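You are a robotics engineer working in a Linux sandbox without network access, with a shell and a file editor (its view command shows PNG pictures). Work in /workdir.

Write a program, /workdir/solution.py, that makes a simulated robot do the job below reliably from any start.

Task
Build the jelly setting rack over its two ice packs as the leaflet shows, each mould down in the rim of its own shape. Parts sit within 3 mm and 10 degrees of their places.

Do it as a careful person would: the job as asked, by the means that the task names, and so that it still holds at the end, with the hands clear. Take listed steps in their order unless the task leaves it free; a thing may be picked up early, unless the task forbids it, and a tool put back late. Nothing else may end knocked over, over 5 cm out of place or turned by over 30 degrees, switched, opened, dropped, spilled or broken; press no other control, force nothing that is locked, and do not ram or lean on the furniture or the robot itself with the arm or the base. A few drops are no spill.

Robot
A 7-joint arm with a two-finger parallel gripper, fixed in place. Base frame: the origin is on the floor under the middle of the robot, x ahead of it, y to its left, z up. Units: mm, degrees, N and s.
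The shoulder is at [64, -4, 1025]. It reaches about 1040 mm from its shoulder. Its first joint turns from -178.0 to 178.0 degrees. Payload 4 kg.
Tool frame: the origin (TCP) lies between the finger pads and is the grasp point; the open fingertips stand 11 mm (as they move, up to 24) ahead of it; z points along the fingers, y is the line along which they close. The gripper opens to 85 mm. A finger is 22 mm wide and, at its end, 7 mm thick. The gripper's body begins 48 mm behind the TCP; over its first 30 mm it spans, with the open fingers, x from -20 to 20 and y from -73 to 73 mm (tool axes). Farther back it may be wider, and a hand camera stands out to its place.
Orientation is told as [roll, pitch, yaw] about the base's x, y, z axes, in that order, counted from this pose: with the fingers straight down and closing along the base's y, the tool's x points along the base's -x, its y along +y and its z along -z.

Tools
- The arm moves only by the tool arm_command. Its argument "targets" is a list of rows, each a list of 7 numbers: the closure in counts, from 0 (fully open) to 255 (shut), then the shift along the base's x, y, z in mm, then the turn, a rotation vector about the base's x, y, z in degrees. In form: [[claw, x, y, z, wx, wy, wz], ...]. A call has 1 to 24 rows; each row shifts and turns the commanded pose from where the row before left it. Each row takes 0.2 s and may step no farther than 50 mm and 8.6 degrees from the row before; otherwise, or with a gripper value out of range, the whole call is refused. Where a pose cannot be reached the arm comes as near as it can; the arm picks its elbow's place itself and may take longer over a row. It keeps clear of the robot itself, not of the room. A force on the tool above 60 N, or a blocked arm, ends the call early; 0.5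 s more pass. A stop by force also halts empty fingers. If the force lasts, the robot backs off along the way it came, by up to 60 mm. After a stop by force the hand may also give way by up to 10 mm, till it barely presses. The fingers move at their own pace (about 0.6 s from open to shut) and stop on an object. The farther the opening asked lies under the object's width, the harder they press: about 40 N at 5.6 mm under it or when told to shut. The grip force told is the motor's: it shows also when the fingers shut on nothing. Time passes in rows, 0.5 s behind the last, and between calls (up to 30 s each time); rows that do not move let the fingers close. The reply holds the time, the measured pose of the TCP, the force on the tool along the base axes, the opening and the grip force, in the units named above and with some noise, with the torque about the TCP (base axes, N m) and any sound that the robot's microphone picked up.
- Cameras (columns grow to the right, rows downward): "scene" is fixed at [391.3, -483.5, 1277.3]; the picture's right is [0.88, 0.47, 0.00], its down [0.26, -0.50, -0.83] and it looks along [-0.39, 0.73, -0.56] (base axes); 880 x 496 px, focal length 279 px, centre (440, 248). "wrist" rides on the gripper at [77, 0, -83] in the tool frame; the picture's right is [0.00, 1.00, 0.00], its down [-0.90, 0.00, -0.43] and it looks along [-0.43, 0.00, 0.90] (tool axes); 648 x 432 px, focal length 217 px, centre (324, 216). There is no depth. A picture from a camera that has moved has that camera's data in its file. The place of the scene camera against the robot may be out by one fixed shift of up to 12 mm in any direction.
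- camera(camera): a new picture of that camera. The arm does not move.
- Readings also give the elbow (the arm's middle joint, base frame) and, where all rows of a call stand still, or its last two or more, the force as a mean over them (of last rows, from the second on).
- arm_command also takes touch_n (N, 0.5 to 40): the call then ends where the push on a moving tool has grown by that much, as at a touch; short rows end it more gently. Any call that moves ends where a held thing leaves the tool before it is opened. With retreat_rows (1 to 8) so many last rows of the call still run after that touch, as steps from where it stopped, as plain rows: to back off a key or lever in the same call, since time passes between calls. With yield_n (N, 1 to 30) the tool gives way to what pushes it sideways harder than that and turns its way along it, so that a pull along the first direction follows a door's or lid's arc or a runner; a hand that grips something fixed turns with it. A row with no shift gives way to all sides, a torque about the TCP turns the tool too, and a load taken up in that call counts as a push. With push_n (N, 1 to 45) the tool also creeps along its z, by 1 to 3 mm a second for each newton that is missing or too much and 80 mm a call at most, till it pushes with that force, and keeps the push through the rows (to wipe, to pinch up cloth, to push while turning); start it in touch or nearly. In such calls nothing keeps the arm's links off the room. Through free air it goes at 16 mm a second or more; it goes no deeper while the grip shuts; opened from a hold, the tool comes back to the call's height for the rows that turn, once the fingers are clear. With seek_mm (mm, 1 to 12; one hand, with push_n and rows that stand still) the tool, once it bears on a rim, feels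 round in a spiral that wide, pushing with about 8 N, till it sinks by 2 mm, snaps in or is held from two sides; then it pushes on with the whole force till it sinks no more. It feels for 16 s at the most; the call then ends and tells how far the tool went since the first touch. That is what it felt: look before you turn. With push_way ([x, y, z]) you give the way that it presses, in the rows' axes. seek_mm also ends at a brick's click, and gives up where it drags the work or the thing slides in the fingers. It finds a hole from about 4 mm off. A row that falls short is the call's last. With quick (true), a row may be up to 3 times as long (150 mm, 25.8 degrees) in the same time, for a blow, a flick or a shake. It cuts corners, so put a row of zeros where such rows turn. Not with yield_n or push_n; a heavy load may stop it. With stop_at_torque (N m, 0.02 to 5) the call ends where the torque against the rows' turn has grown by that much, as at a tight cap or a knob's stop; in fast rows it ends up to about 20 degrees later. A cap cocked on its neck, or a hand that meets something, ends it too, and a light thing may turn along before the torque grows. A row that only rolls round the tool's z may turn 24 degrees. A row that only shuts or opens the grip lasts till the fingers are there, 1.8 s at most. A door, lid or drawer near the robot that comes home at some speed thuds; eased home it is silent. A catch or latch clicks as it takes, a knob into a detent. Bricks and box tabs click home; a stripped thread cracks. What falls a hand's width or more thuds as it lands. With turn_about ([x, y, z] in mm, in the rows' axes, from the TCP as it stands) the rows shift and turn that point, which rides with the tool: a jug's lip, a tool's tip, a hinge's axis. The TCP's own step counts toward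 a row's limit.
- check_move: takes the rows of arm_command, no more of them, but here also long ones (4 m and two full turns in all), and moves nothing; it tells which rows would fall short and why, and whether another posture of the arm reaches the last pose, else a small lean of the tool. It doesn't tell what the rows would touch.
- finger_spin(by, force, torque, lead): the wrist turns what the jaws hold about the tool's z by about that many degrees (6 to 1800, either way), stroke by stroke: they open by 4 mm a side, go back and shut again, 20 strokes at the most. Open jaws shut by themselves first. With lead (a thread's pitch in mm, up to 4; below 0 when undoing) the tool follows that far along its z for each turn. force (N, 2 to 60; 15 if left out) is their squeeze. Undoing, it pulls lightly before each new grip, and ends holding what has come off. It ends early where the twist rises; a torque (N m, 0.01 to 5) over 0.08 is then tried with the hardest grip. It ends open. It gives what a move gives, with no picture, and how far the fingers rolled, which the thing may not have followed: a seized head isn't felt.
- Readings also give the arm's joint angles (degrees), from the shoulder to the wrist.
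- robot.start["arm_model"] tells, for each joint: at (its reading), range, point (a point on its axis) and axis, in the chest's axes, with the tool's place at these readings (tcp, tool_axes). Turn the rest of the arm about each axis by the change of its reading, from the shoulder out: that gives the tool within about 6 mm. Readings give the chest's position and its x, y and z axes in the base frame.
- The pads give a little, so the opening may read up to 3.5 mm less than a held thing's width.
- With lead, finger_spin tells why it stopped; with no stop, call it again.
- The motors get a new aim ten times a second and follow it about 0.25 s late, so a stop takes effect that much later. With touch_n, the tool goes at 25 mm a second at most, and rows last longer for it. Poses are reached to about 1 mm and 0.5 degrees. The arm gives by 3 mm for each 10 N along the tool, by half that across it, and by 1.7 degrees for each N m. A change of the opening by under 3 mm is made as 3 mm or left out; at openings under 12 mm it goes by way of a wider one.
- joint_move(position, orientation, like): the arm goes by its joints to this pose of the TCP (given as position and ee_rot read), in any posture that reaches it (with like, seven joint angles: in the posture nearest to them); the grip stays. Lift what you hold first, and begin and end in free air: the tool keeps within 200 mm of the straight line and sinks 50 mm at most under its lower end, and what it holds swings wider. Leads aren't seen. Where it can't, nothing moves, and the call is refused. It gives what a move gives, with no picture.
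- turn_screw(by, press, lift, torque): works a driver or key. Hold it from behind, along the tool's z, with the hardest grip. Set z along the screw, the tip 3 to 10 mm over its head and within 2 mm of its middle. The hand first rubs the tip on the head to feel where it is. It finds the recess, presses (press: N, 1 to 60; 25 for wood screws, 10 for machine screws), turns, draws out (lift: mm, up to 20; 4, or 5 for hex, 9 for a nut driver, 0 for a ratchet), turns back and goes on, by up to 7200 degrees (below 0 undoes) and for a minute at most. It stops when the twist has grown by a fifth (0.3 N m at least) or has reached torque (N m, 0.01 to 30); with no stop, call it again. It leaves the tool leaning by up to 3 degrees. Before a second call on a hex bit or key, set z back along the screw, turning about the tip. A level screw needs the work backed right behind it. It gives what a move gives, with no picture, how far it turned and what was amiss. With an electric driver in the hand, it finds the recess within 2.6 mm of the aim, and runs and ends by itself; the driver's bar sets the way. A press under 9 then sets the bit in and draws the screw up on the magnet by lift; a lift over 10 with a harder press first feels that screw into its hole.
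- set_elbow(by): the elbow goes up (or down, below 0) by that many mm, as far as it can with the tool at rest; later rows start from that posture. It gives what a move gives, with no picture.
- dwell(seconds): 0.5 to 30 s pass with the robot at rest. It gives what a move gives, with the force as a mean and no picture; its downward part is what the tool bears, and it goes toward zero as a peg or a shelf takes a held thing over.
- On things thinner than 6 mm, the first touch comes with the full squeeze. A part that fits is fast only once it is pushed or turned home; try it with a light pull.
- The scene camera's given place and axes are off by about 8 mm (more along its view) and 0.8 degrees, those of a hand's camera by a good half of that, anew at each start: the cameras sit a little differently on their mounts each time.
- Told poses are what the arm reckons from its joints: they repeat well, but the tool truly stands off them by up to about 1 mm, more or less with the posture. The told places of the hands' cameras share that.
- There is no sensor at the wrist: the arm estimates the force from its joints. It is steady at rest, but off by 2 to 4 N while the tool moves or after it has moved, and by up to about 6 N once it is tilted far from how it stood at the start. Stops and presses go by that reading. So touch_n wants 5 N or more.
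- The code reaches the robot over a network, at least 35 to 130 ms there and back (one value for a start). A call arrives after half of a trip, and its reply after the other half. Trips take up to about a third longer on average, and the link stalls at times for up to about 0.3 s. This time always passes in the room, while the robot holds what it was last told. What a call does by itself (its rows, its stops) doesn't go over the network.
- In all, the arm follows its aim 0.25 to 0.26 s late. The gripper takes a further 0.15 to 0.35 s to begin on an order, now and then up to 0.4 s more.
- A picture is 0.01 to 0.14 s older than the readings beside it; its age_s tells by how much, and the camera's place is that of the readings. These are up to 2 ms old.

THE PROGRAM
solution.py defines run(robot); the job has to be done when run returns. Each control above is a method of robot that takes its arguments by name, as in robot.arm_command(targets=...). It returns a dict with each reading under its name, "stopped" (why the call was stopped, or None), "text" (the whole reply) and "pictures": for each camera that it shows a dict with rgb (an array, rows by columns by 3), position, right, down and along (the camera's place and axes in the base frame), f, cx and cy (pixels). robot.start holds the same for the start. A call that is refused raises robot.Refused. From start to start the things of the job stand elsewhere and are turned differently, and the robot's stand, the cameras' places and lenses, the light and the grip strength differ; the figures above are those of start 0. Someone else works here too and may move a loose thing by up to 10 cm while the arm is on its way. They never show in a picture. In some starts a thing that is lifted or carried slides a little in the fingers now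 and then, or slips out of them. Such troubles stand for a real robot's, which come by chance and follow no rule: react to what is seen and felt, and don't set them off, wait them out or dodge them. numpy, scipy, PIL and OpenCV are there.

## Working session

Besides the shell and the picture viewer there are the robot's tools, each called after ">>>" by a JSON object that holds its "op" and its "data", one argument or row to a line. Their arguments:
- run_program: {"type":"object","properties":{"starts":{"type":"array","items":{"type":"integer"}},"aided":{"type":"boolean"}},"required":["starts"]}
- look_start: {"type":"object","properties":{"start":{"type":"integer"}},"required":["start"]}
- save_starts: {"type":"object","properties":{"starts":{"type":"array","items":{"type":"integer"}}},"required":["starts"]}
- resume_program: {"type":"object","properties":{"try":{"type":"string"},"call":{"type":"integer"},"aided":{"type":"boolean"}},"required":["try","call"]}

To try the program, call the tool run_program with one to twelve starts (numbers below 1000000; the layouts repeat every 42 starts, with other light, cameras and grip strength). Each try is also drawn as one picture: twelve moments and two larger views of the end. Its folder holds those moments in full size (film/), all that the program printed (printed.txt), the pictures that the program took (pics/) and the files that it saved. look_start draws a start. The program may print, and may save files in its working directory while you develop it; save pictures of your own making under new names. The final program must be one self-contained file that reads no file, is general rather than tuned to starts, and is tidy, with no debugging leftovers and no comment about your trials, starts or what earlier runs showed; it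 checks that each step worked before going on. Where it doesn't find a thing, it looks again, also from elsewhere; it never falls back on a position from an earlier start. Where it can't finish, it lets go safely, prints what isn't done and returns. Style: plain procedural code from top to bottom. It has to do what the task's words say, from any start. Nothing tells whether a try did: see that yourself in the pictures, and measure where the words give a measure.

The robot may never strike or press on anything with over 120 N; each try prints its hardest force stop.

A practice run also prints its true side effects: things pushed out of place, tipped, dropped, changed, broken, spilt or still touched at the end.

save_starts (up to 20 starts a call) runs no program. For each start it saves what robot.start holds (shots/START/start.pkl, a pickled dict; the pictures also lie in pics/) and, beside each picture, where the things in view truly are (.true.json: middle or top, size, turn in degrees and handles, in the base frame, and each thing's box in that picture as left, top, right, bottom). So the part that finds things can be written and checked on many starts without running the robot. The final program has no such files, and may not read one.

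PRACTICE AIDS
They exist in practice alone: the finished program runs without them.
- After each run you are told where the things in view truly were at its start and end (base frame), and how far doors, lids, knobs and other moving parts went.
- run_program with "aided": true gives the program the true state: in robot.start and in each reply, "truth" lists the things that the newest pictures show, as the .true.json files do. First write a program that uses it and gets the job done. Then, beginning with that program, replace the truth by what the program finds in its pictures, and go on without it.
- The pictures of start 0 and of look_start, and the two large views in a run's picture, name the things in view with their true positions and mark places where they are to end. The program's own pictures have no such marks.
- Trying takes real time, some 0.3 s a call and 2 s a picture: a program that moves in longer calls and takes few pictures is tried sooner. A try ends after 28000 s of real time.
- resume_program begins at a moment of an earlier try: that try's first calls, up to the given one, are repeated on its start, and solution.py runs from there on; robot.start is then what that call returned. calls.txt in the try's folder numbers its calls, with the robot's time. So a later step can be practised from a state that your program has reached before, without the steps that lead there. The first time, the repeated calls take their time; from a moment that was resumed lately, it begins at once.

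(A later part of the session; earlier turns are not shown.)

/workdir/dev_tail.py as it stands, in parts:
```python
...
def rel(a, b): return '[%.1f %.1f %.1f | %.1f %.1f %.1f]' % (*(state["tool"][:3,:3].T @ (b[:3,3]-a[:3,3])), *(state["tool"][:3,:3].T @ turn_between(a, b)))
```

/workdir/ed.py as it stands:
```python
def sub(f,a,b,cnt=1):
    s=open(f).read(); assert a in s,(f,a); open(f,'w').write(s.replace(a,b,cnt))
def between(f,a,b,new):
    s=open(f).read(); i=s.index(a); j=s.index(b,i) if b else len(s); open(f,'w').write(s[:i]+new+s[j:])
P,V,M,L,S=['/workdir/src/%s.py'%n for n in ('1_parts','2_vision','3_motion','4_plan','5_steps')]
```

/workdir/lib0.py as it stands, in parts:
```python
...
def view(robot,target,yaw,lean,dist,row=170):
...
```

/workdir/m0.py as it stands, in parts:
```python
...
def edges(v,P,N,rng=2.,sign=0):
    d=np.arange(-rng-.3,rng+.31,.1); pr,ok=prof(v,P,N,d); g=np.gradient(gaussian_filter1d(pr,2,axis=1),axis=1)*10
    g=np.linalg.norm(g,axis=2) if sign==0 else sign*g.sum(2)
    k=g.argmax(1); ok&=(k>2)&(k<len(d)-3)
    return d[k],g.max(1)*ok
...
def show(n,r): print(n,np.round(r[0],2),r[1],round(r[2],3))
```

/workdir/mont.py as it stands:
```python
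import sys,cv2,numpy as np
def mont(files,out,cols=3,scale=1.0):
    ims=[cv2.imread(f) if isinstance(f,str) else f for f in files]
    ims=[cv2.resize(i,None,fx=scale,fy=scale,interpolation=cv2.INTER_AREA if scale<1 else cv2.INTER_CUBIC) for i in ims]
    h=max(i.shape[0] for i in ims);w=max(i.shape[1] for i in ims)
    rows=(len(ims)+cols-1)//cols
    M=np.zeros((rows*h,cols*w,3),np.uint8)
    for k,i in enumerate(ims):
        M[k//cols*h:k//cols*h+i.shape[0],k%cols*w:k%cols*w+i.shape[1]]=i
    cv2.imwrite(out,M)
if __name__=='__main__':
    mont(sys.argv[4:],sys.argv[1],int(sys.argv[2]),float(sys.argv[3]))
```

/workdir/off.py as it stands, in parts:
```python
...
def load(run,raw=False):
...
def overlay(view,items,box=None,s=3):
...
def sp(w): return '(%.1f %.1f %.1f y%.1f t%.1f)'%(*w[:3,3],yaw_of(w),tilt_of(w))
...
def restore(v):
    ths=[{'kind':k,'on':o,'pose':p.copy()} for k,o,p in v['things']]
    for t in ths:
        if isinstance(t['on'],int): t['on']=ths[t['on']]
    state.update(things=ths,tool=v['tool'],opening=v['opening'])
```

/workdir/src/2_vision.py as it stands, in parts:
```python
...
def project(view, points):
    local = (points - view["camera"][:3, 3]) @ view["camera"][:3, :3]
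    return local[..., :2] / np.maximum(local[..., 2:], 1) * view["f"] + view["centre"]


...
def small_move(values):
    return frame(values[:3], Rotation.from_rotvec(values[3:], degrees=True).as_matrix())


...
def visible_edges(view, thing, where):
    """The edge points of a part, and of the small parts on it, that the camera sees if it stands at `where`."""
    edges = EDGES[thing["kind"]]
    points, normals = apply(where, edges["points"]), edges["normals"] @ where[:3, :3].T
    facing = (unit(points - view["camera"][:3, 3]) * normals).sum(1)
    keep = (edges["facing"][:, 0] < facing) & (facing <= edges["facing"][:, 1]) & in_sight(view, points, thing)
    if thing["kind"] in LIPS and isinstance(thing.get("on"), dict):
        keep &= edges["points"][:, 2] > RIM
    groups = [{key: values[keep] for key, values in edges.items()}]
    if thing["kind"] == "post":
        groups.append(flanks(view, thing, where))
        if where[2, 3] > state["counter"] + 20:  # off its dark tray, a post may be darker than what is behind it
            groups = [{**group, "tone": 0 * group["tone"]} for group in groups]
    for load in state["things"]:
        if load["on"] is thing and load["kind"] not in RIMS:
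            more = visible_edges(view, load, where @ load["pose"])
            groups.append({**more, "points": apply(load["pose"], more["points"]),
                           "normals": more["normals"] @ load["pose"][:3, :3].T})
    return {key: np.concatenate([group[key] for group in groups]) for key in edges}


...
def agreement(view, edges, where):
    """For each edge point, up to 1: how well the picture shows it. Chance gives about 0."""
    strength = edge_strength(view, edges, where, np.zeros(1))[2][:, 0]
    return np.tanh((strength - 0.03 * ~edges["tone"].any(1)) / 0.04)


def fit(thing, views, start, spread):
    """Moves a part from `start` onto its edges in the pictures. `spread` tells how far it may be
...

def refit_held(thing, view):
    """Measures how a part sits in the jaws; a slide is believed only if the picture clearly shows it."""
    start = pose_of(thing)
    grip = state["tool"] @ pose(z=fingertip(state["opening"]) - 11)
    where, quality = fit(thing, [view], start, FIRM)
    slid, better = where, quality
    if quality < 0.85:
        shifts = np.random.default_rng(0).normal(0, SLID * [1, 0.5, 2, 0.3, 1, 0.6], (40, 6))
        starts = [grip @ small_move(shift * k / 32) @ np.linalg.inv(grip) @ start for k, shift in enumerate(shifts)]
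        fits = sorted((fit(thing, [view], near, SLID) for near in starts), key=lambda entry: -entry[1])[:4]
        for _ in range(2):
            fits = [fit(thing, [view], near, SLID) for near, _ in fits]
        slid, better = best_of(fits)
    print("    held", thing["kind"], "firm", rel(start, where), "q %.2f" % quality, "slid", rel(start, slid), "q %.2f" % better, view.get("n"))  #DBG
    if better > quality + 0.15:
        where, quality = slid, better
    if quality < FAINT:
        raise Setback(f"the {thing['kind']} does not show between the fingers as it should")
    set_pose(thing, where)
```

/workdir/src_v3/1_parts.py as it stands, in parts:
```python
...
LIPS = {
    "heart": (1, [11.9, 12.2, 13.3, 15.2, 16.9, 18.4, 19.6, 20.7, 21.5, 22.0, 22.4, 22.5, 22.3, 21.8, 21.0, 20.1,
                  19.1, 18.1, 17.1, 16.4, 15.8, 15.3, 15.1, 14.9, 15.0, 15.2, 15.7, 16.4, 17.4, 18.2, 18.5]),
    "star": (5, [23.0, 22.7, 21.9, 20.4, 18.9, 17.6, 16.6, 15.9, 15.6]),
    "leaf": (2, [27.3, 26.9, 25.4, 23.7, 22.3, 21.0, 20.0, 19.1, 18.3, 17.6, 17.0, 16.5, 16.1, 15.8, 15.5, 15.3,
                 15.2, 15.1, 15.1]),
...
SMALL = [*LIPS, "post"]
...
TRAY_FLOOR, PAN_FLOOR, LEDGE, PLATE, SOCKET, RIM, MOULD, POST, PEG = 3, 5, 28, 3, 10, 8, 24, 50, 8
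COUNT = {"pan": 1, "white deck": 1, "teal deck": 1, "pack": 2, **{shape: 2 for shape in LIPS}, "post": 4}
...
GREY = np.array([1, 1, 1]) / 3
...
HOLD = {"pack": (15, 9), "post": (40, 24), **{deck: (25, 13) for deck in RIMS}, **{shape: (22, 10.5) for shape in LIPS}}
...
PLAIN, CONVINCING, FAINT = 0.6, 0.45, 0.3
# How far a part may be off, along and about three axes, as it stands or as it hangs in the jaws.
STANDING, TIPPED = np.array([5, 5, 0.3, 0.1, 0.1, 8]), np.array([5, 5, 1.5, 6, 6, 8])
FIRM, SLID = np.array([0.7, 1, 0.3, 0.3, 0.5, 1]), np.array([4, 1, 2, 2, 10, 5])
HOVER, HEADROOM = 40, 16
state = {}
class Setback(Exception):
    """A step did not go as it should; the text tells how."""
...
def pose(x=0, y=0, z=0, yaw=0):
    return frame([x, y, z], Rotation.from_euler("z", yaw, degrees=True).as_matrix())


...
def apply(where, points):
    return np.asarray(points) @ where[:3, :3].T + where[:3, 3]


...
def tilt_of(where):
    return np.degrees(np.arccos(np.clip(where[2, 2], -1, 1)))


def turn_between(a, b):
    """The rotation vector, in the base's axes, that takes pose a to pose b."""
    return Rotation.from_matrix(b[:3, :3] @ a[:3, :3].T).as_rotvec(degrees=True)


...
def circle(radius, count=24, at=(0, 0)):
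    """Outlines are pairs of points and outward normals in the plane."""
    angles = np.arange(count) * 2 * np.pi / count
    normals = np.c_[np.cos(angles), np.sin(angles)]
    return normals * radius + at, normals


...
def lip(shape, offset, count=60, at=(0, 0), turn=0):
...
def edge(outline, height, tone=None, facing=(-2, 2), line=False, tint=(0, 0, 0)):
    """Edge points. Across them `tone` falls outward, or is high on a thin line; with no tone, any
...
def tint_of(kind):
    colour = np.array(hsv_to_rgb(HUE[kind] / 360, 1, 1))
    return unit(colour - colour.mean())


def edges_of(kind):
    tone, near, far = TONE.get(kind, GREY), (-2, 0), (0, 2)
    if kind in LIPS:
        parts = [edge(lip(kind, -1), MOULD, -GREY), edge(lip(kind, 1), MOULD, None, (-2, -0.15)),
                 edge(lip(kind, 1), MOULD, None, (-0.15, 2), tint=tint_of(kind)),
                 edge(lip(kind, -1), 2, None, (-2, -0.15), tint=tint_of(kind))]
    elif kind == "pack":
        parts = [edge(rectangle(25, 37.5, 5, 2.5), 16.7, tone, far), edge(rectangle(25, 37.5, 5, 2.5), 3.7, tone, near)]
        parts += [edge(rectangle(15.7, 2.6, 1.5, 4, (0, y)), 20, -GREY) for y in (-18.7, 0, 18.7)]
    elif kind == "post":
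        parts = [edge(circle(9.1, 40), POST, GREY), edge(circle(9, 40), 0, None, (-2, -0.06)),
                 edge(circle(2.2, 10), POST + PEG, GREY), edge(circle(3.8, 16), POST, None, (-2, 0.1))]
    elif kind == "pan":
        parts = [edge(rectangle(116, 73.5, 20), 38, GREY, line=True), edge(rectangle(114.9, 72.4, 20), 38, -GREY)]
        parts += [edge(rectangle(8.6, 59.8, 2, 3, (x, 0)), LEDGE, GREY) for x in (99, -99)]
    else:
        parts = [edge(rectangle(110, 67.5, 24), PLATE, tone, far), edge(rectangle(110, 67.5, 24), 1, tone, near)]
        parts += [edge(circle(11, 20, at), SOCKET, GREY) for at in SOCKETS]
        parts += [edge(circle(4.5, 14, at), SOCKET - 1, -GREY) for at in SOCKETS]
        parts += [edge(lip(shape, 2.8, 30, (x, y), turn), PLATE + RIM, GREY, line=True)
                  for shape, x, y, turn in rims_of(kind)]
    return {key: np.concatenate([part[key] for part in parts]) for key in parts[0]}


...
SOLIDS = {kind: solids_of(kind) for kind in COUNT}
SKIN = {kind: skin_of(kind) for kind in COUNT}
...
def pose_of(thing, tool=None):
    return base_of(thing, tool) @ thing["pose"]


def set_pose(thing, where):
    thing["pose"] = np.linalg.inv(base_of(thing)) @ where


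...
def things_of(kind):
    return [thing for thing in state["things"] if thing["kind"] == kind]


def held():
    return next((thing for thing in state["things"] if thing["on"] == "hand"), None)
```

View /workdir/view/a.png

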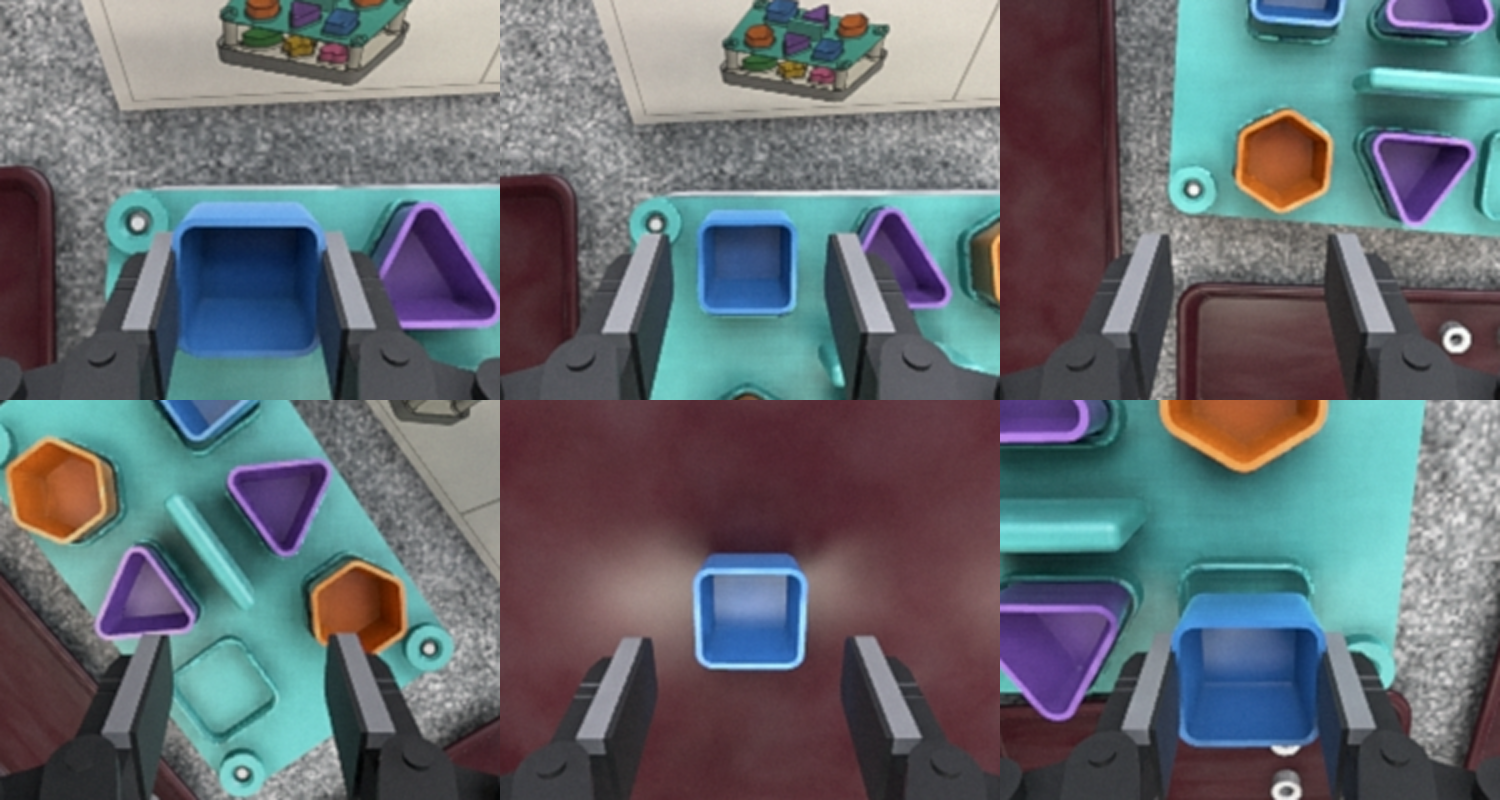

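```bash
cd /workdir && cat > mkheld.py <<'E'
from off import *
import os
data=[]
for run in sorted(os.listdir('runs')):
    if run<'008' or not os.path.exists(f'runs/{run}/meta.pkl'): continue
    try: V=load(run)
    except Exception as e: print(run,e); continue
    if not V[-1].get('truth'): continue
    offs={}
    for n,v in enumerate(V[8:],8):
        restore(v); tr=v['truth']; tr=tr['things'] if isinstance(tr,dict) else tr
        def near(th,c,lim):
            name={'post':'leg','pack':'pack','white deck':'deck','teal deck':'deck'}.get(th['kind'],th['kind'])
            ts=[t for t in tr if name in t['name'] and np.linalg.norm(np.array(t['centre'])-c)<lim]
            return min(ts,key=lambda t:np.linalg.norm(np.array(t['centre'])-c)) if ts else None
        for k,th in enumerate(state['things']):
            pts=SKIN[th['kind']]; mid=(pts.min(0)+pts.max(0))/2
            if th['on'] is None:
                t=near(th,apply(pose_of(th),mid),12)
                if t: offs[k]=apply(np.linalg.inv(pose_of(th)),t['centre'])
            elif th['on']=='hand':
                off=offs.get(k) if th['kind']=='triangle' or th['kind']=='heart' else mid
                t=near(th,apply(pose_of(th),off),18) if off is not None else None
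                d={key:v[key] for key in v if key not in('rgb','truth')}; d.update(run=run,n=n,kind=th['kind'],off=off,true=t,balance=state['balance'],counter=state['counter'])
                data.append(d)
pickle.dump(data,open('held.pkl','wb')); print(len(data),sum(d['true'] is not None for d in data))
E
python3 mkheld.py
cat > theld.py <<'E'
from off import *
import io,contextlib
from multiprocessing import Pool
data=pickle.load(open('held.pkl','rb'))
def prep(d):
    v=dict(d); v['rgb']=cv2.imread(d['file'])[:,:,::-1].astype(np.float32)/255*d['balance']; restore(v); state['counter']=d['counter']; return v
def one(d):
    v=prep(d); th=held(); s=pose_of(th); b=io.StringIO()
    try:
        with contextlib.redirect_stdout(b): refit_held(th,v)
    except Setback as e: b.write('SETBACK')
    w=pose_of(th); R=state['tool'][:3,:3].T
    if d['true'] is None: return d,None,None,R@turn_between(s,w),R@(w[:3,3]-s[:3,3]),b.getvalue(),0
    return d,R@(np.array(d['true']['centre'])-apply(s,d['off'])),R@(np.array(d['true']['centre'])-apply(w,d['off'])),R@turn_between(s,w),None,b.getvalue(),tilt_of(w)-d['true']['tilt']
if __name__=='__main__':
    kinds=sys.argv[1:]
    D=[d for d in data if not kinds or d['kind'].split()[0] in kinds]
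    with Pool(2) as p: res=p.map(one,D)
    for kind in COUNT:
        r=[x for x in res if x[0]['kind']==kind]
        if not r: continue
        e=np.array([x[2] for x in r if x[2] is not None]).reshape(-1,3)
        qs=[float(x[5].split('q ')[1][:4]) for x in r]
        print(kind,len(r),len(e),'bias',e.mean(0),'sd',e.std(0),'q med %.2f min %.2f'%(np.median(qs),min(qs)))
        for d,before,after,turn,sh,txt,dt in r:
            bad=(after is not None and (np.linalg.norm(after[:2])>1.9 or abs(after[2])>2.3 or abs(dt)>2.5)) or (after is None and (np.linalg.norm(sh)>3 or np.linalg.norm(turn)>3)) or 'SETBACK' in txt
            if bad: print('   ',d['run'],d['n'],'true',None if before is None else before.round(1),'left',None if after is None else after.round(1),'dtilt %.0f'%dt,' '.join(txt.split()[2:]))
E
time python3 theld.py
```

```text
241 171
white deck 25 25 bias [-0.02 -0.15  0.39] sd [0.65 0.52 0.78] q med 0.64 min 0.08
    008_start3 19 true [-1.   0.2  0.1] left [-2.  -0.   3.3] dtilt 2 deck firm [-0.1 0.2 -0.1 | -0.0 0.1 -0.0] q 0.26 slid [0.4 0.2 -3.3 | 0.0 -1.8 0.1] q 0.47 19
teal deck 14 14 bias [-0.03 -0.31  1.  ] sd [0.59 0.38 0.69] q med 0.83 min 0.73
    012_start4 54 true [-1.7  0.   3.5] left [-0.7  0.1  2.5] dtilt -0 deck firm [-1.2 -0.1 0.9 | 0.1 -0.8 0.0] q 0.73 slid [-1.8 -0.2 2.6 | 0.1 -0.0 0.2] q 0.78 54
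pack 24 24 bias [ 0.18 -0.04 -0.18] sd [0.59 0.62 0.56] q med 0.92 min 0.75
heart 22 22 bias [ 0.15 -0.14  0.08] sd [0.71 0.72 0.38] q med 0.84 min 0.68
    010_start1 34 true [ 0.  -0.7  0.5] left [ 1.5 -1.2  0.3] dtilt 0 firm [-1.5 0.5 0.2 | 0.1 0.2 -0.0] q 0.88 slid [-1.5 0.5 0.2 | 0.1 0.2 -0.0] q 0.88 34
star 28 28 bias [-0.19  0.21 -0.05] sd [0.82 0.76 0.82] q med 0.93 min 0.55
    012_start4 22 true [1.6 1.9 0.8] left [2.1 1.3 0.6] dtilt 0 firm [-0.5 0.6 0.1 | -0.1 -0.1 0.2] q 0.93 slid [-0.5 0.6 0.1 | -0.1 -0.1 0.2] q 0.93 22
    012_start5 19 true [-1.8  1.5 -0.3] left [-2.   0.8 -0.4] dtilt -1 firm [0.2 0.7 0.1 | -0.0 -0.1 0.3] q 0.94 slid [0.2 0.7 0.1 | -0.0 -0.1 0.3] q 0.94 19
leaf 22 22 bias [-0.42  0.22  0.15] sd [0.91 0.42 1.54] q med 0.70 min 0.29
    009_start3 35 true [0.5 0.7 2.4] left [-0.2  0.5  2.5] dtilt 0 firm [0.7 0.2 -0.1 | 0.0 -0.1 1.6] q 0.77 slid [-1.1 1.1 2.9 | -0.4 -0.6 -0.2] q 0.79 35
    010_start6 25 true [ 0.8 -0.2 -0.3] left [ 2.1  0.2 -5. ] dtilt -0 firm [0.3 -0.2 0.1 | 0.1 -0.3 -0.4] q 0.60 slid [-1.2 -0.5 4.7 | 0.8 0.4 -0.4] q 0.76 25
    012_start8 28 true [0.  1.3 3.7] left [-1.3  0.8  2.8] dtilt -0 firm [0.3 -0.1 0.4 | -0.0 0.4 -0.2] q 0.42 slid [1.4 0.6 0.9 | -0.7 0.3 1.7] q 0.60 28
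square 15 15 bias [ 1.25 -0.51 -1.12] sd [3.49 0.45 2.74] q med 0.67 min 0.47
    012_start4 69 true [ 0.4 -0.2 -2.6] left [ 1.1 -0.6 -2.9] dtilt 0 firm [-0.6 0.3 0.4 | 0.0 0.8 0.0] q 0.69 slid [-14.1 0.1 3.8 | -0.2 -19.9 0.9] q 0.75 69
    012_start5 68 true [ 0.2  0.3 -1.6] left [ 9.9 -0.9 -7.6] dtilt 15 firm [-0.5 0.2 -0.5 | -0.0 0.2 0.2] q 0.49 slid [-13.1 1.2 4.4 | -0.1 -17.6 0.1] q 0.71 68
    012_start5 69 true [10.4 -0.8 -7.8] left [10.2 -0.4 -8. ] dtilt -19 firm [0.1 -0.4 0.2 | -0.0 0.1 0.1] q 0.64 slid [1.0 -1.2 0.5 | 1.1 2.4 1.3] q 0.65 69
triangle 14 14 bias [-0.1  -0.13  0.03] sd [0.97 0.45 1.  ] q med 0.75 min 0.61
    012_start0 56 true [ 1.  -0.3 -3. ] left [ 2.2 -0.6 -1.4] dtilt 0 firm [-1.5 -0.5 0.4 | 0.0 0.6 -0.3] q 0.61 slid [-1.4 0.6 -1.7 | -1.2 -1.0 -0.8] q 0.85 56
    012_start8 57 true [-1.4 -0.4  2.6] left [-1.7 -0.6  2.3] dtilt 0 firm [0.2 0.2 0.3 | -0.1 -0.2 0.1] q 0.64 slid [-2.3 -0.8 3.2 | 0.6 -0.7 0.5] q 0.76 57
hexagon 15 7 bias [-0.29 -0.42  0.35] sd [0.48 0.51 0.45] q med 0.78 min 0.48
    012_start0 59 true None left None dtilt 0 firm [-0.8 -0.2 0.0 | 0.0 0.2 -0.3] q 0.48 slid [0.0 -0.1 -0.3 | -0.4 4.2 -0.9] q 0.90 59
    012_start7 66 true None left None dtilt 0 firm [0.3 -0.7 0.3 | 0.0 0.4 0.1] q 0.71 slid [-8.0 -0.3 5.3 | -0.8 -10.1 -0.7] q 0.89 66
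post 62 0 bias [nan nan nan] sd [nan nan nan] q med 0.74 min 0.46
    009_start0 47 true None left None dtilt 0 firm [0.1 0.6 -0.1 | 0.1 -0.2 0.2] q 0.51 slid [-3.5 -0.4 1.3 | 2.2 0.0 -6.3] q 0.82 47
    009_start3 49 true None left None dtilt 0 firm [0.4 -0.2 0.1 | 0.2 0.4 0.6] q 0.46 slid [-4.5 0.7 1.7 | 1.7 0.5 -7.3] q 0.78 49
    012_start1 40 true None left None dtilt 0 firm [1.1 1.0 -0.1 | -0.3 0.6 0.0] q 0.50 slid [-0.6 1.0 3.8 | -0.3 0.5 1.4] q 0.71 40/workdir/theld.py:24: RuntimeWarning: Mean of empty slice.
  print(kind,len(r),len(e),'bias',e.mean(0),'sd',e.std(0),'q med %.2f min %.2f'%(np.median(qs),min(qs)))
numpy/_core/_methods.py:136: RuntimeWarning: invalid value encountered in divide
  ret = um.true_divide(
numpy/_core/_methods.py:222: RuntimeWarning: Degrees of freedom <= 0 for slice
  ret = _var(a, axis=axis, dtype=dtype, out=out, ddof=ddof,
numpy/_core/_methods.py:180: RuntimeWarning: invalid value encountered in divide
  arrmean = um.true_divide(arrmean, div, out=arrmean,
numpy/_core/_methods.py:211: RuntimeWarning: invalid value encountered in divide
  ret = um.true_divide(

real	1m12.425s
user	2m19.415s
sys	0m1.060s
```

```bash
cd /workdir && cat > t8.py <<'E'
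from theld import *
ims=[]
for spec in sys.argv[1:]:
    run,n=spec.split(':'); d=next(d for d in data if d['run']==run and d['n']==int(n))
    v=prep(d); th=held(); s=pose_of(th)
    if d['true']: s=pose(*(np.array(d['true']['centre'])-apply(s,d['off'])))@s
    w,q=fit(th,[v],s,FIRM); print(spec,th['kind'],rel(s,w),'%.2f'%q)
    box=np.array([264,205,384,325]) if th['kind']!='post' else np.array([264,195,384,315])
    im=overlay(v,[],tuple(box),4); e=visible_edges(v,th,w); a=agreement(v,e,w)
    for p,g in zip(project(v,apply(w,e['points'])),a):
        cv2.circle(im,tuple(np.rint(((p-box[:2]+.5)*4-.5)*16).astype(int)),20,(255,255,255) if g>.4 else (0,0,255),-1,cv2.LINE_AA,4)
    ims.append(im)
mont(ims,'view/a.png',3,1)
E
python3 t8.py 012_start5:68 012_start7:70 012_start1:68 010_start6:25 012_start8:28 012_start7:66
```

```text
012_start5:68 square [0.5 0.2 -0.0 | -0.0 0.7 0.3] 0.56
012_start7:70 square [0.1 0.2 0.0 | -0.0 0.0 0.2] 0.56
012_start1:68 square [-0.1 0.7 -0.3 | -0.0 -0.1 -0.3] 0.70
010_start6:25 leaf [-0.2 -0.1 0.2 | 0.1 -0.1 -0.4] 0.58
012_start8:28 leaf [-0.1 -0.1 0.2 | -0.1 0.3 -0.6] 0.63
012_start7:66 hexagon [0.3 -0.7 0.3 | 0.0 0.4 0.1] 0.71
```

View /workdir/view/a.png

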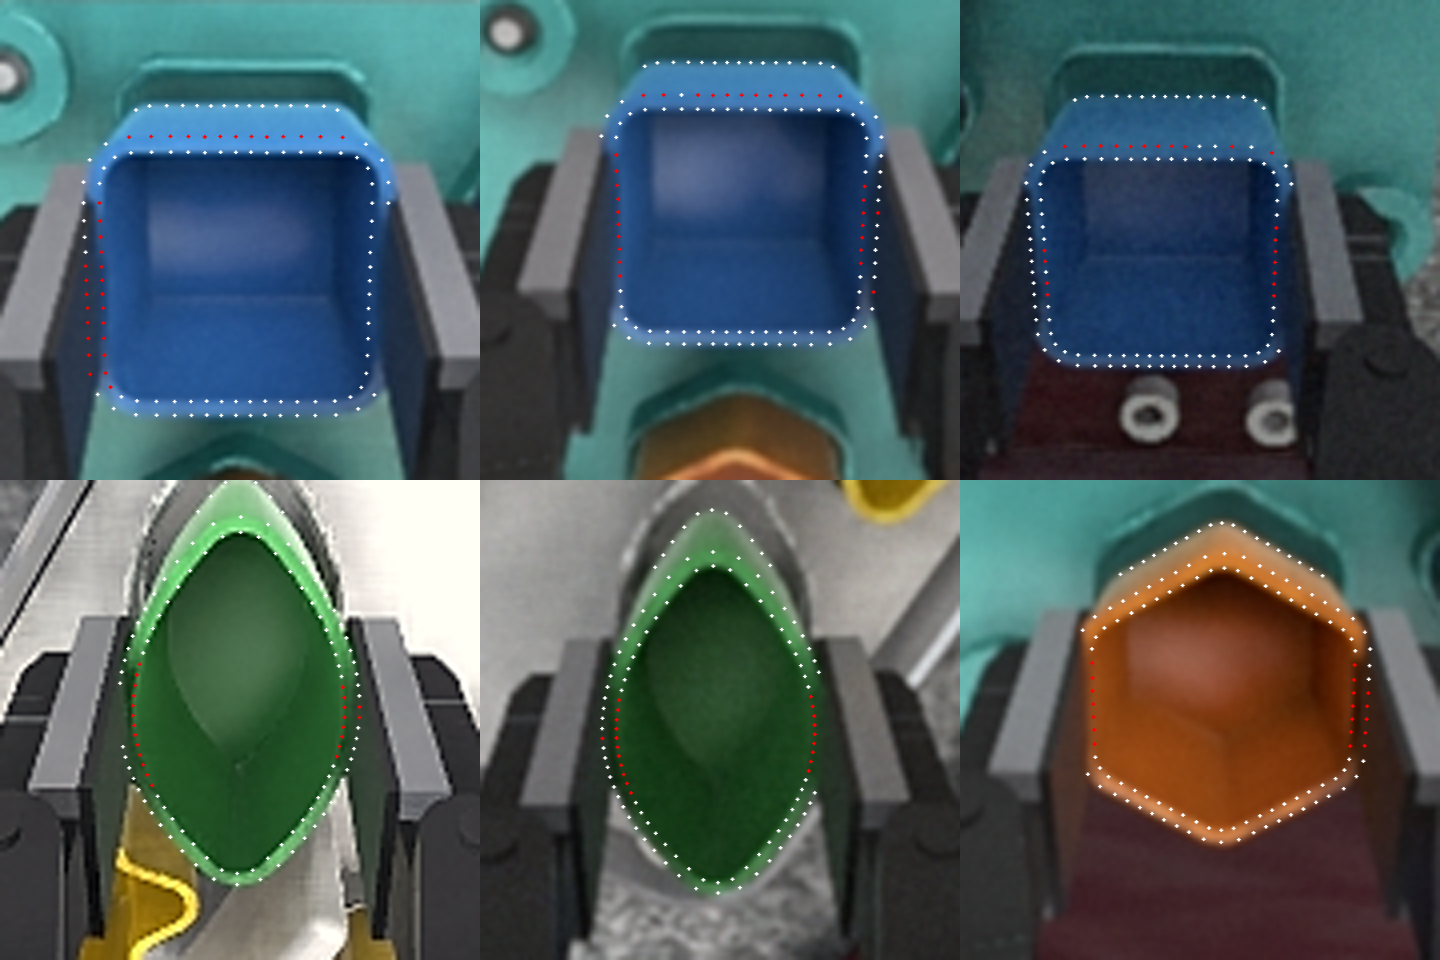

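```bash
cd /workdir && python3 - <<'E'
from ed import *
sub(P,'''edge(lip(kind, -1), MOULD, -GREY), edge(lip(kind, 1), MOULD, None, (-2, -0.15)),
                 edge(lip(kind, 1), MOULD, None, (-0.15, 2), tint=tint_of(kind)),''','''edge(lip(kind, -1), MOULD, -GREY), edge(lip(kind, 1), MOULD, None, (-0.15, 2), tint=tint_of(kind)),''')
sub(V,'''    groups = [{key: values[keep] for key, values in edges.items()}]
''','''    if thing["on"] == "hand":  # the soft pads bulge over the edges that they press on
        x, y, z = abs(apply(np.linalg.inv(view["tool"]), points)).T
        keep &= (x > 14) | (y < view["opening"] / 2 - 3) | (thing["kind"] not in LIPS)
    groups = [{key: values[keep] for key, values in edges.items()}]
''')
sub(P,'np.array([4, 1, 2, 2, 10, 5])','np.array([2, 1, 2, 1, 2, 2])')
between(V,'def refit_held(',None,'''def refit_held(thing, view):
    """Measures how a part sits in the jaws. The farther it seems to have slid, the clearer that has to show."""
    start, tool = pose_of(thing), state["tool"]
    middle = [0, 0, HOLD[thing["kind"]][0]]

    def merit(entry):
        shift = apply(entry[0], middle) - apply(start, middle)
        return entry[1] - 0.012 * np.linalg.norm(shift) - 0.015 * np.linalg.norm(turn_between(start, entry[0]))

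    fits = [fit(thing, [view], start, FIRM)]
    for x, z in product(np.arange(-7.5, 8, 2.5), np.arange(-9, 10, 3)):
        fits.append(fit(thing, [view], pose(*tool[:3, :3] @ [x, 0, z]) @ start, SLID))
    for _ in range(2):
        fits += [fit(thing, [view], where, SLID) for where, _ in sorted(fits, key=merit)[-3:]]
    where, quality = max(fits, key=merit)
    print("    held", thing["kind"], "firm", rel(start, fits[0][0]), "q %.2f" % fits[0][1], "slid", rel(start, where), "q %.2f" % quality, view.get("n"))  #DBG
    if quality < FAINT:
        raise Setback(f"the {thing['kind']} does not show between the fingers as it should")
    set_pose(thing, where)
''')
E
time python3 theld.py 2>/dev/null
```

```text
white deck 25 25 bias [ 0.02 -0.19  0.42] sd [0.67 0.51 0.8 ] q med 0.64 min 0.08
    008_start3 19 true [-1.   0.2  0.1] left [-2.   0.   3.4] dtilt 2 deck firm [-0.1 0.2 -0.1 | -0.0 0.1 -0.0] q 0.26 slid [0.4 0.2 -3.4 | 0.0 -1.7 0.1] q 0.49 19
teal deck 14 14 bias [ 0.12 -0.35  0.69] sd [0.52 0.4  0.48] q med 0.83 min 0.73
pack 24 24 bias [ 0.17 -0.06 -0.17] sd [0.54 0.61 0.47] q med 0.92 min 0.75
heart 22 22 bias [ 0.19 -0.12  0.  ] sd [0.73 0.74 0.4 ] q med 0.89 min 0.84
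    010_start1 34 true [ 0.  -0.7  0.5] left [ 1.5 -1.2  0.3] dtilt 0 firm [-1.5 0.5 0.2 | 0.1 0.2 0.0] q 0.87 slid [-1.5 0.5 0.2 | 0.1 0.2 0.0] q 0.87 34
star 28 28 bias [-0.13  0.22 -0.09] sd [0.83 0.76 0.89] q med 0.92 min 0.56
    012_start4 22 true [1.6 1.9 0.8] left [2.1 1.2 0.6] dtilt 0 firm [-0.5 0.7 0.1 | -0.1 -0.0 0.1] q 0.92 slid [-0.5 0.7 0.1 | -0.1 -0.0 0.1] q 0.92 22
    012_start5 19 true [-1.8  1.5 -0.3] left [-1.8  0.8 -0.5] dtilt -1 firm [0.2 0.7 0.1 | -0.0 -0.1 0.3] q 0.93 slid [0.1 0.7 0.2 | -0.1 -0.1 0.2] q 0.93 19
leaf 22 22 bias [-0.26  0.12 -0.  ] sd [0.82 0.35 0.65] q med 0.88 min 0.25
    012_start8 28 true [0.  1.3 3.7] left [ 2.   0.5 -2. ] dtilt 1 firm [1.4 0.5 0.5 | -0.2 0.3 1.4] q 0.72 slid [-2.3 0.5 5.6 | 1.7 -1.6 -1.0] q 0.87 28
square 15 15 bias [ 0.5  -0.41 -0.46] sd [2.64 0.45 2.06] q med 0.91 min 0.57
    012_start5 69 true [10.4 -0.8 -7.8] left [10.3 -0.3 -8. ] dtilt -19 firm [0.1 -0.5 0.2 | -0.0 0.2 0.2] q 0.57 slid [0.1 -0.5 0.2 | -0.0 0.2 0.2] q 0.57 69
triangle 14 14 bias [-0.11 -0.07  0.04] sd [0.66 0.47 0.69] q med 0.92 min 0.65
hexagon 15 7 bias [-0.27 -0.36  0.33] sd [0.45 0.46 0.41] q med 0.92 min 0.47
    012_start0 59 true None left None dtilt 0 firm [-0.7 -0.2 -0.0 | 0.0 0.2 -0.4] q 0.47 slid [-0.1 -0.2 -0.2 | 0.4 3.1 -0.3] q 0.92 59
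post 62 0 bias [nan nan nan] sd [nan nan nan] q med 0.74 min 0.46
    009_start0 47 true None left None dtilt 0 firm [0.1 0.6 -0.1 | 0.1 -0.2 0.2] q 0.51 slid [-3.7 -0.4 1.4 | -0.0 0.0 -0.0] q 0.81 47
    009_start3 49 true None left None dtilt 0 firm [0.4 -0.2 0.1 | 0.2 0.4 0.6] q 0.46 slid [-4.3 0.4 1.3 | 0.0 0.4 0.0] q 0.78 49
    012_start7 37 true None left None dtilt 0 firm [-0.4 -0.1 0.2 | 0.0 -0.5 0.1] q 0.67 slid [4.7 -1.1 0.6 | 1.0 4.8 0.9] q 0.79 37
real	1m44.894s
user	3m23.402s
sys	0m1.031s
```

```bash
cd /workdir && sed -i 's/w,q=fit(th,\[v\],s,FIRM);/w,q=fit(th,[v],s,FIRM)\n    if th["kind"]=="post" and 0: refit_held(th,v); w=pose_of(th)\n   /; s/np.array(\[264,195,384,315\])/np.array([274,190,374,310])/' t8.py && python3 t8.py 009_start0:47 009_start3:49 012_start7:37 012_start8:37 012_start1:40 012_start5:47
```

```text
009_start0:47 post [0.1 0.6 -0.1 | 0.1 -0.2 0.2] 0.51
009_start3:49 post [0.4 -0.2 0.1 | 0.2 0.4 0.6] 0.46
012_start7:37 post [-0.4 -0.1 0.2 | 0.0 -0.5 0.1] 0.67
012_start8:37 post [-0.3 0.1 0.1 | -0.0 -0.2 -0.1] 0.66
012_start1:40 post [1.1 1.0 -0.1 | -0.3 0.6 0.0] 0.50
012_start5:47 post [-0.7 0.4 0.1 | -0.1 0.1 -0.0] 0.69
```

View /workdir/view/a.png

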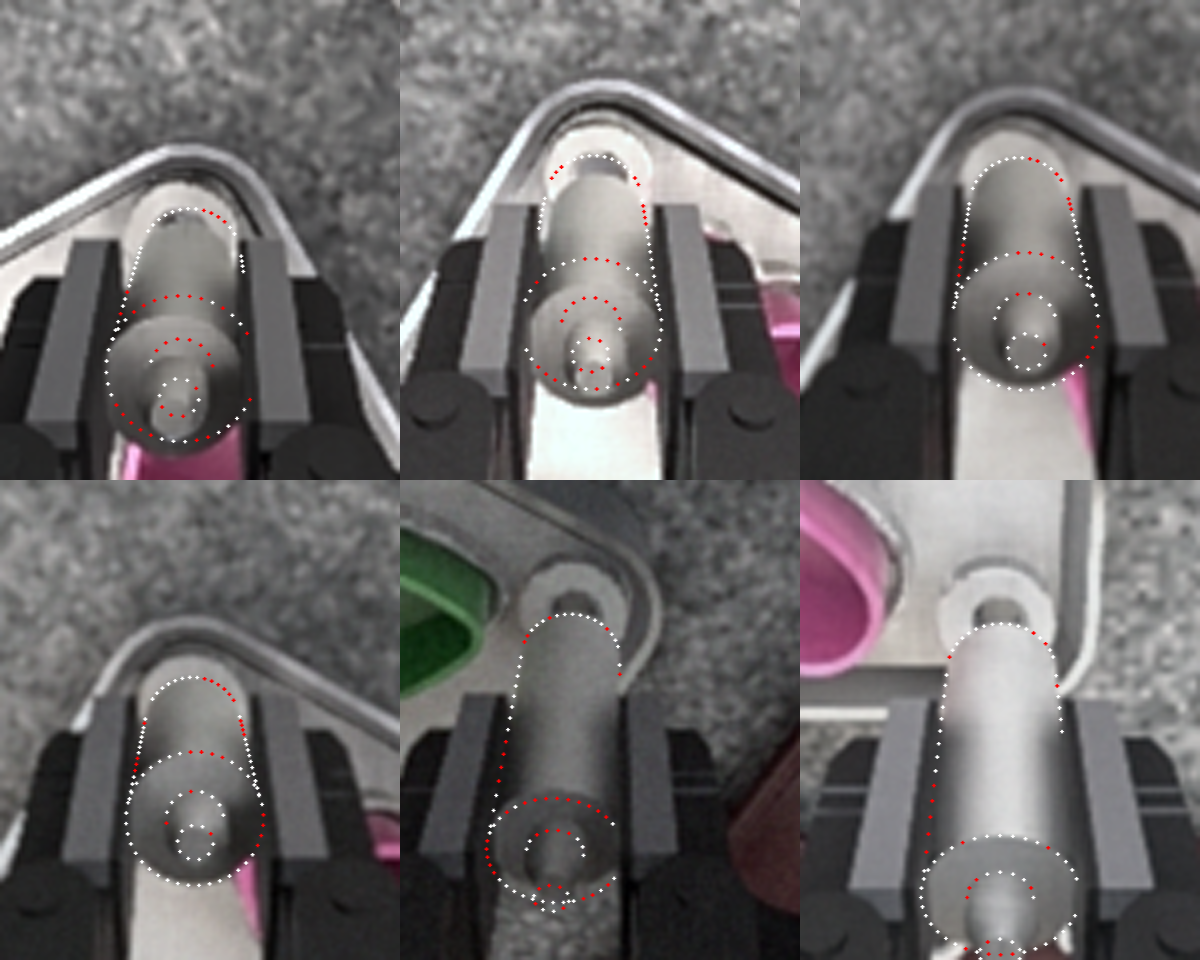

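```bash
cd /workdir && python3 - <<'E'
from ed import *
sub(V,'- 0.015 * np.linalg.norm(turn_between(start, entry[0]))','- 0.03 * np.linalg.norm(turn_between(start, entry[0]))')
sub(V,'''def refit_held(''','''def refit_tipped(thing, views, start):
    """The pose and quality of a part that may lean on something or stand on top of it."""
    top = start @ pose(z=SOLIDS[thing["kind"]][0][2])
    tip, size = (14, 4) if thing["kind"] in [*SMALL, "pack"] else (4, 4)
    moves = [[0, 0, 0, 0, 0, 0], [0, 0, 2 * size, 0, 0, 0]]
    moves += [[0, 0, size, tip * x, tip * y, 0] for x, y in circle(1, 6)[0]]
    fits = [(top @ small_move(np.array(move)) @ np.linalg.inv(top) @ start, 0) for move in moves]
    for count in (8, 4, 2):
        fits = sorted((fit(thing, views, where, LOOSE) for where, _ in fits[:count]), key=lambda entry: -entry[1])
    return fits[0]


def refit_held(''')
sub(P,'STANDING, TIPPED = np.array([5, 5, 0.3, 0.1, 0.1, 8]), np.array([5, 5, 1.5, 6, 6, 8])','STANDING, LOOSE = np.array([5, 5, 0.3, 0.1, 0.1, 8]), np.array([5, 5, 4, 10, 10, 8])')
E
cat > t9.py <<'E'
from off import *
V=load('012_start5'); v=V[71]; restore(v)
th=[t for t in things_of('square') if t['on'] is None and pose_of(t)[2,3]>800][0]
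print([t for t in (v['truth'] if isinstance(v['truth'],list) else v['truth']['things']) if 'square' in t['name']][0])
for ns in ([70],[71,72],[70,71],[70,71,72]):
    t=time.time(); w,q=refit_tipped(th,[V[n] for n in ns],pose_of(th)); print(ns,sp(w),apply(w,[0,0,12]),apply(w,[0,0,24]),'%.2f %.1fs'%(q,time.time()-t))
for k in ('triangle','hexagon'):
  for th in things_of(k):
    for ns in ([70],[71,72],[70,71,72]):
        w,q=refit_tipped(th,[V[n] for n in ns],pose_of(th)); print(k,ns,sp(w),apply(w,[0,0,24])-apply(pose_of(th),[0,0,24]),'%.2f'%q)
E
python3 t9.py
```

```text
{'name': 'deep square mould', 'centre': [730.0, 352.0, 847.0], 'size': [38.0, 38.0, 24.0], 'yaw': -92.0, 'tilt': 17, 'foot_top_z': [830.0, 864.0]}
[70] (734.3 350.9 835.9 y88.2 t17.5) [730.7  351.02 847.39] [727.09 351.16 858.83] 0.94 0.2s
[71, 72] (733.5 350.7 835.8 y88.2 t15.9) [730.2  350.94 847.39] [726.92 351.21 858.93] 0.94 0.3s
[70, 71] (734.3 351.0 835.7 y88.3 t17.6) [730.67 351.09 847.14] [727.05 351.17 858.59] 0.95 0.3s
[70, 71, 72] (734.2 350.8 835.8 y88.2 t17.5) [730.6  351.01 847.26] [726.98 351.2  858.7 ] 0.96 0.5s
triangle [70] (650.7 295.2 831.3 y58.2 t0.0) [0. 0. 0.] 0.00
triangle [71, 72] (650.6 295.7 831.3 y57.8 t1.9) [-0.31 -0.32 -0.02] 0.97
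triangle [70, 71, 72] (650.6 295.7 831.3 y57.8 t1.9) [-0.31 -0.32 -0.02] 0.97
triangle [70] (724.9 292.4 829.8 y119.0 t2.7) [-0.1  -0.54 -1.6 ] 0.90
triangle [71, 72] (723.7 293.6 831.3 y118.4 t1.3) [ 0.04  0.01 -0.08] 0.97
triangle [70, 71, 72] (724.2 293.7 831.2 y118.6 t0.3) [ 0.11 -0.12 -0.2 ] 0.97
hexagon [70] (651.1 353.0 831.0 y58.5 t1.1) [-0.69  0.15 -0.4 ] 0.90
hexagon [71, 72] (652.0 353.1 831.5 y58.5 t0.7) [-0.51  0.21  0.12] 0.97
hexagon [70, 71, 72] (651.7 353.1 831.3 y58.5 t0.2) [-0.48  0.18 -0.  ] 0.98
hexagon [70] (722.6 235.4 831.5 y58.5 t0.9) [-0.06 -0.18  0.12] 0.94
hexagon [71, 72] (722.3 235.6 831.2 y59.0 t1.0) [-0.32 -0.11 -0.14] 0.97
hexagon [70, 71, 72] (722.3 235.3 831.1 y58.7 t0.7) [-0.23 -0.28 -0.29] 0.98
```

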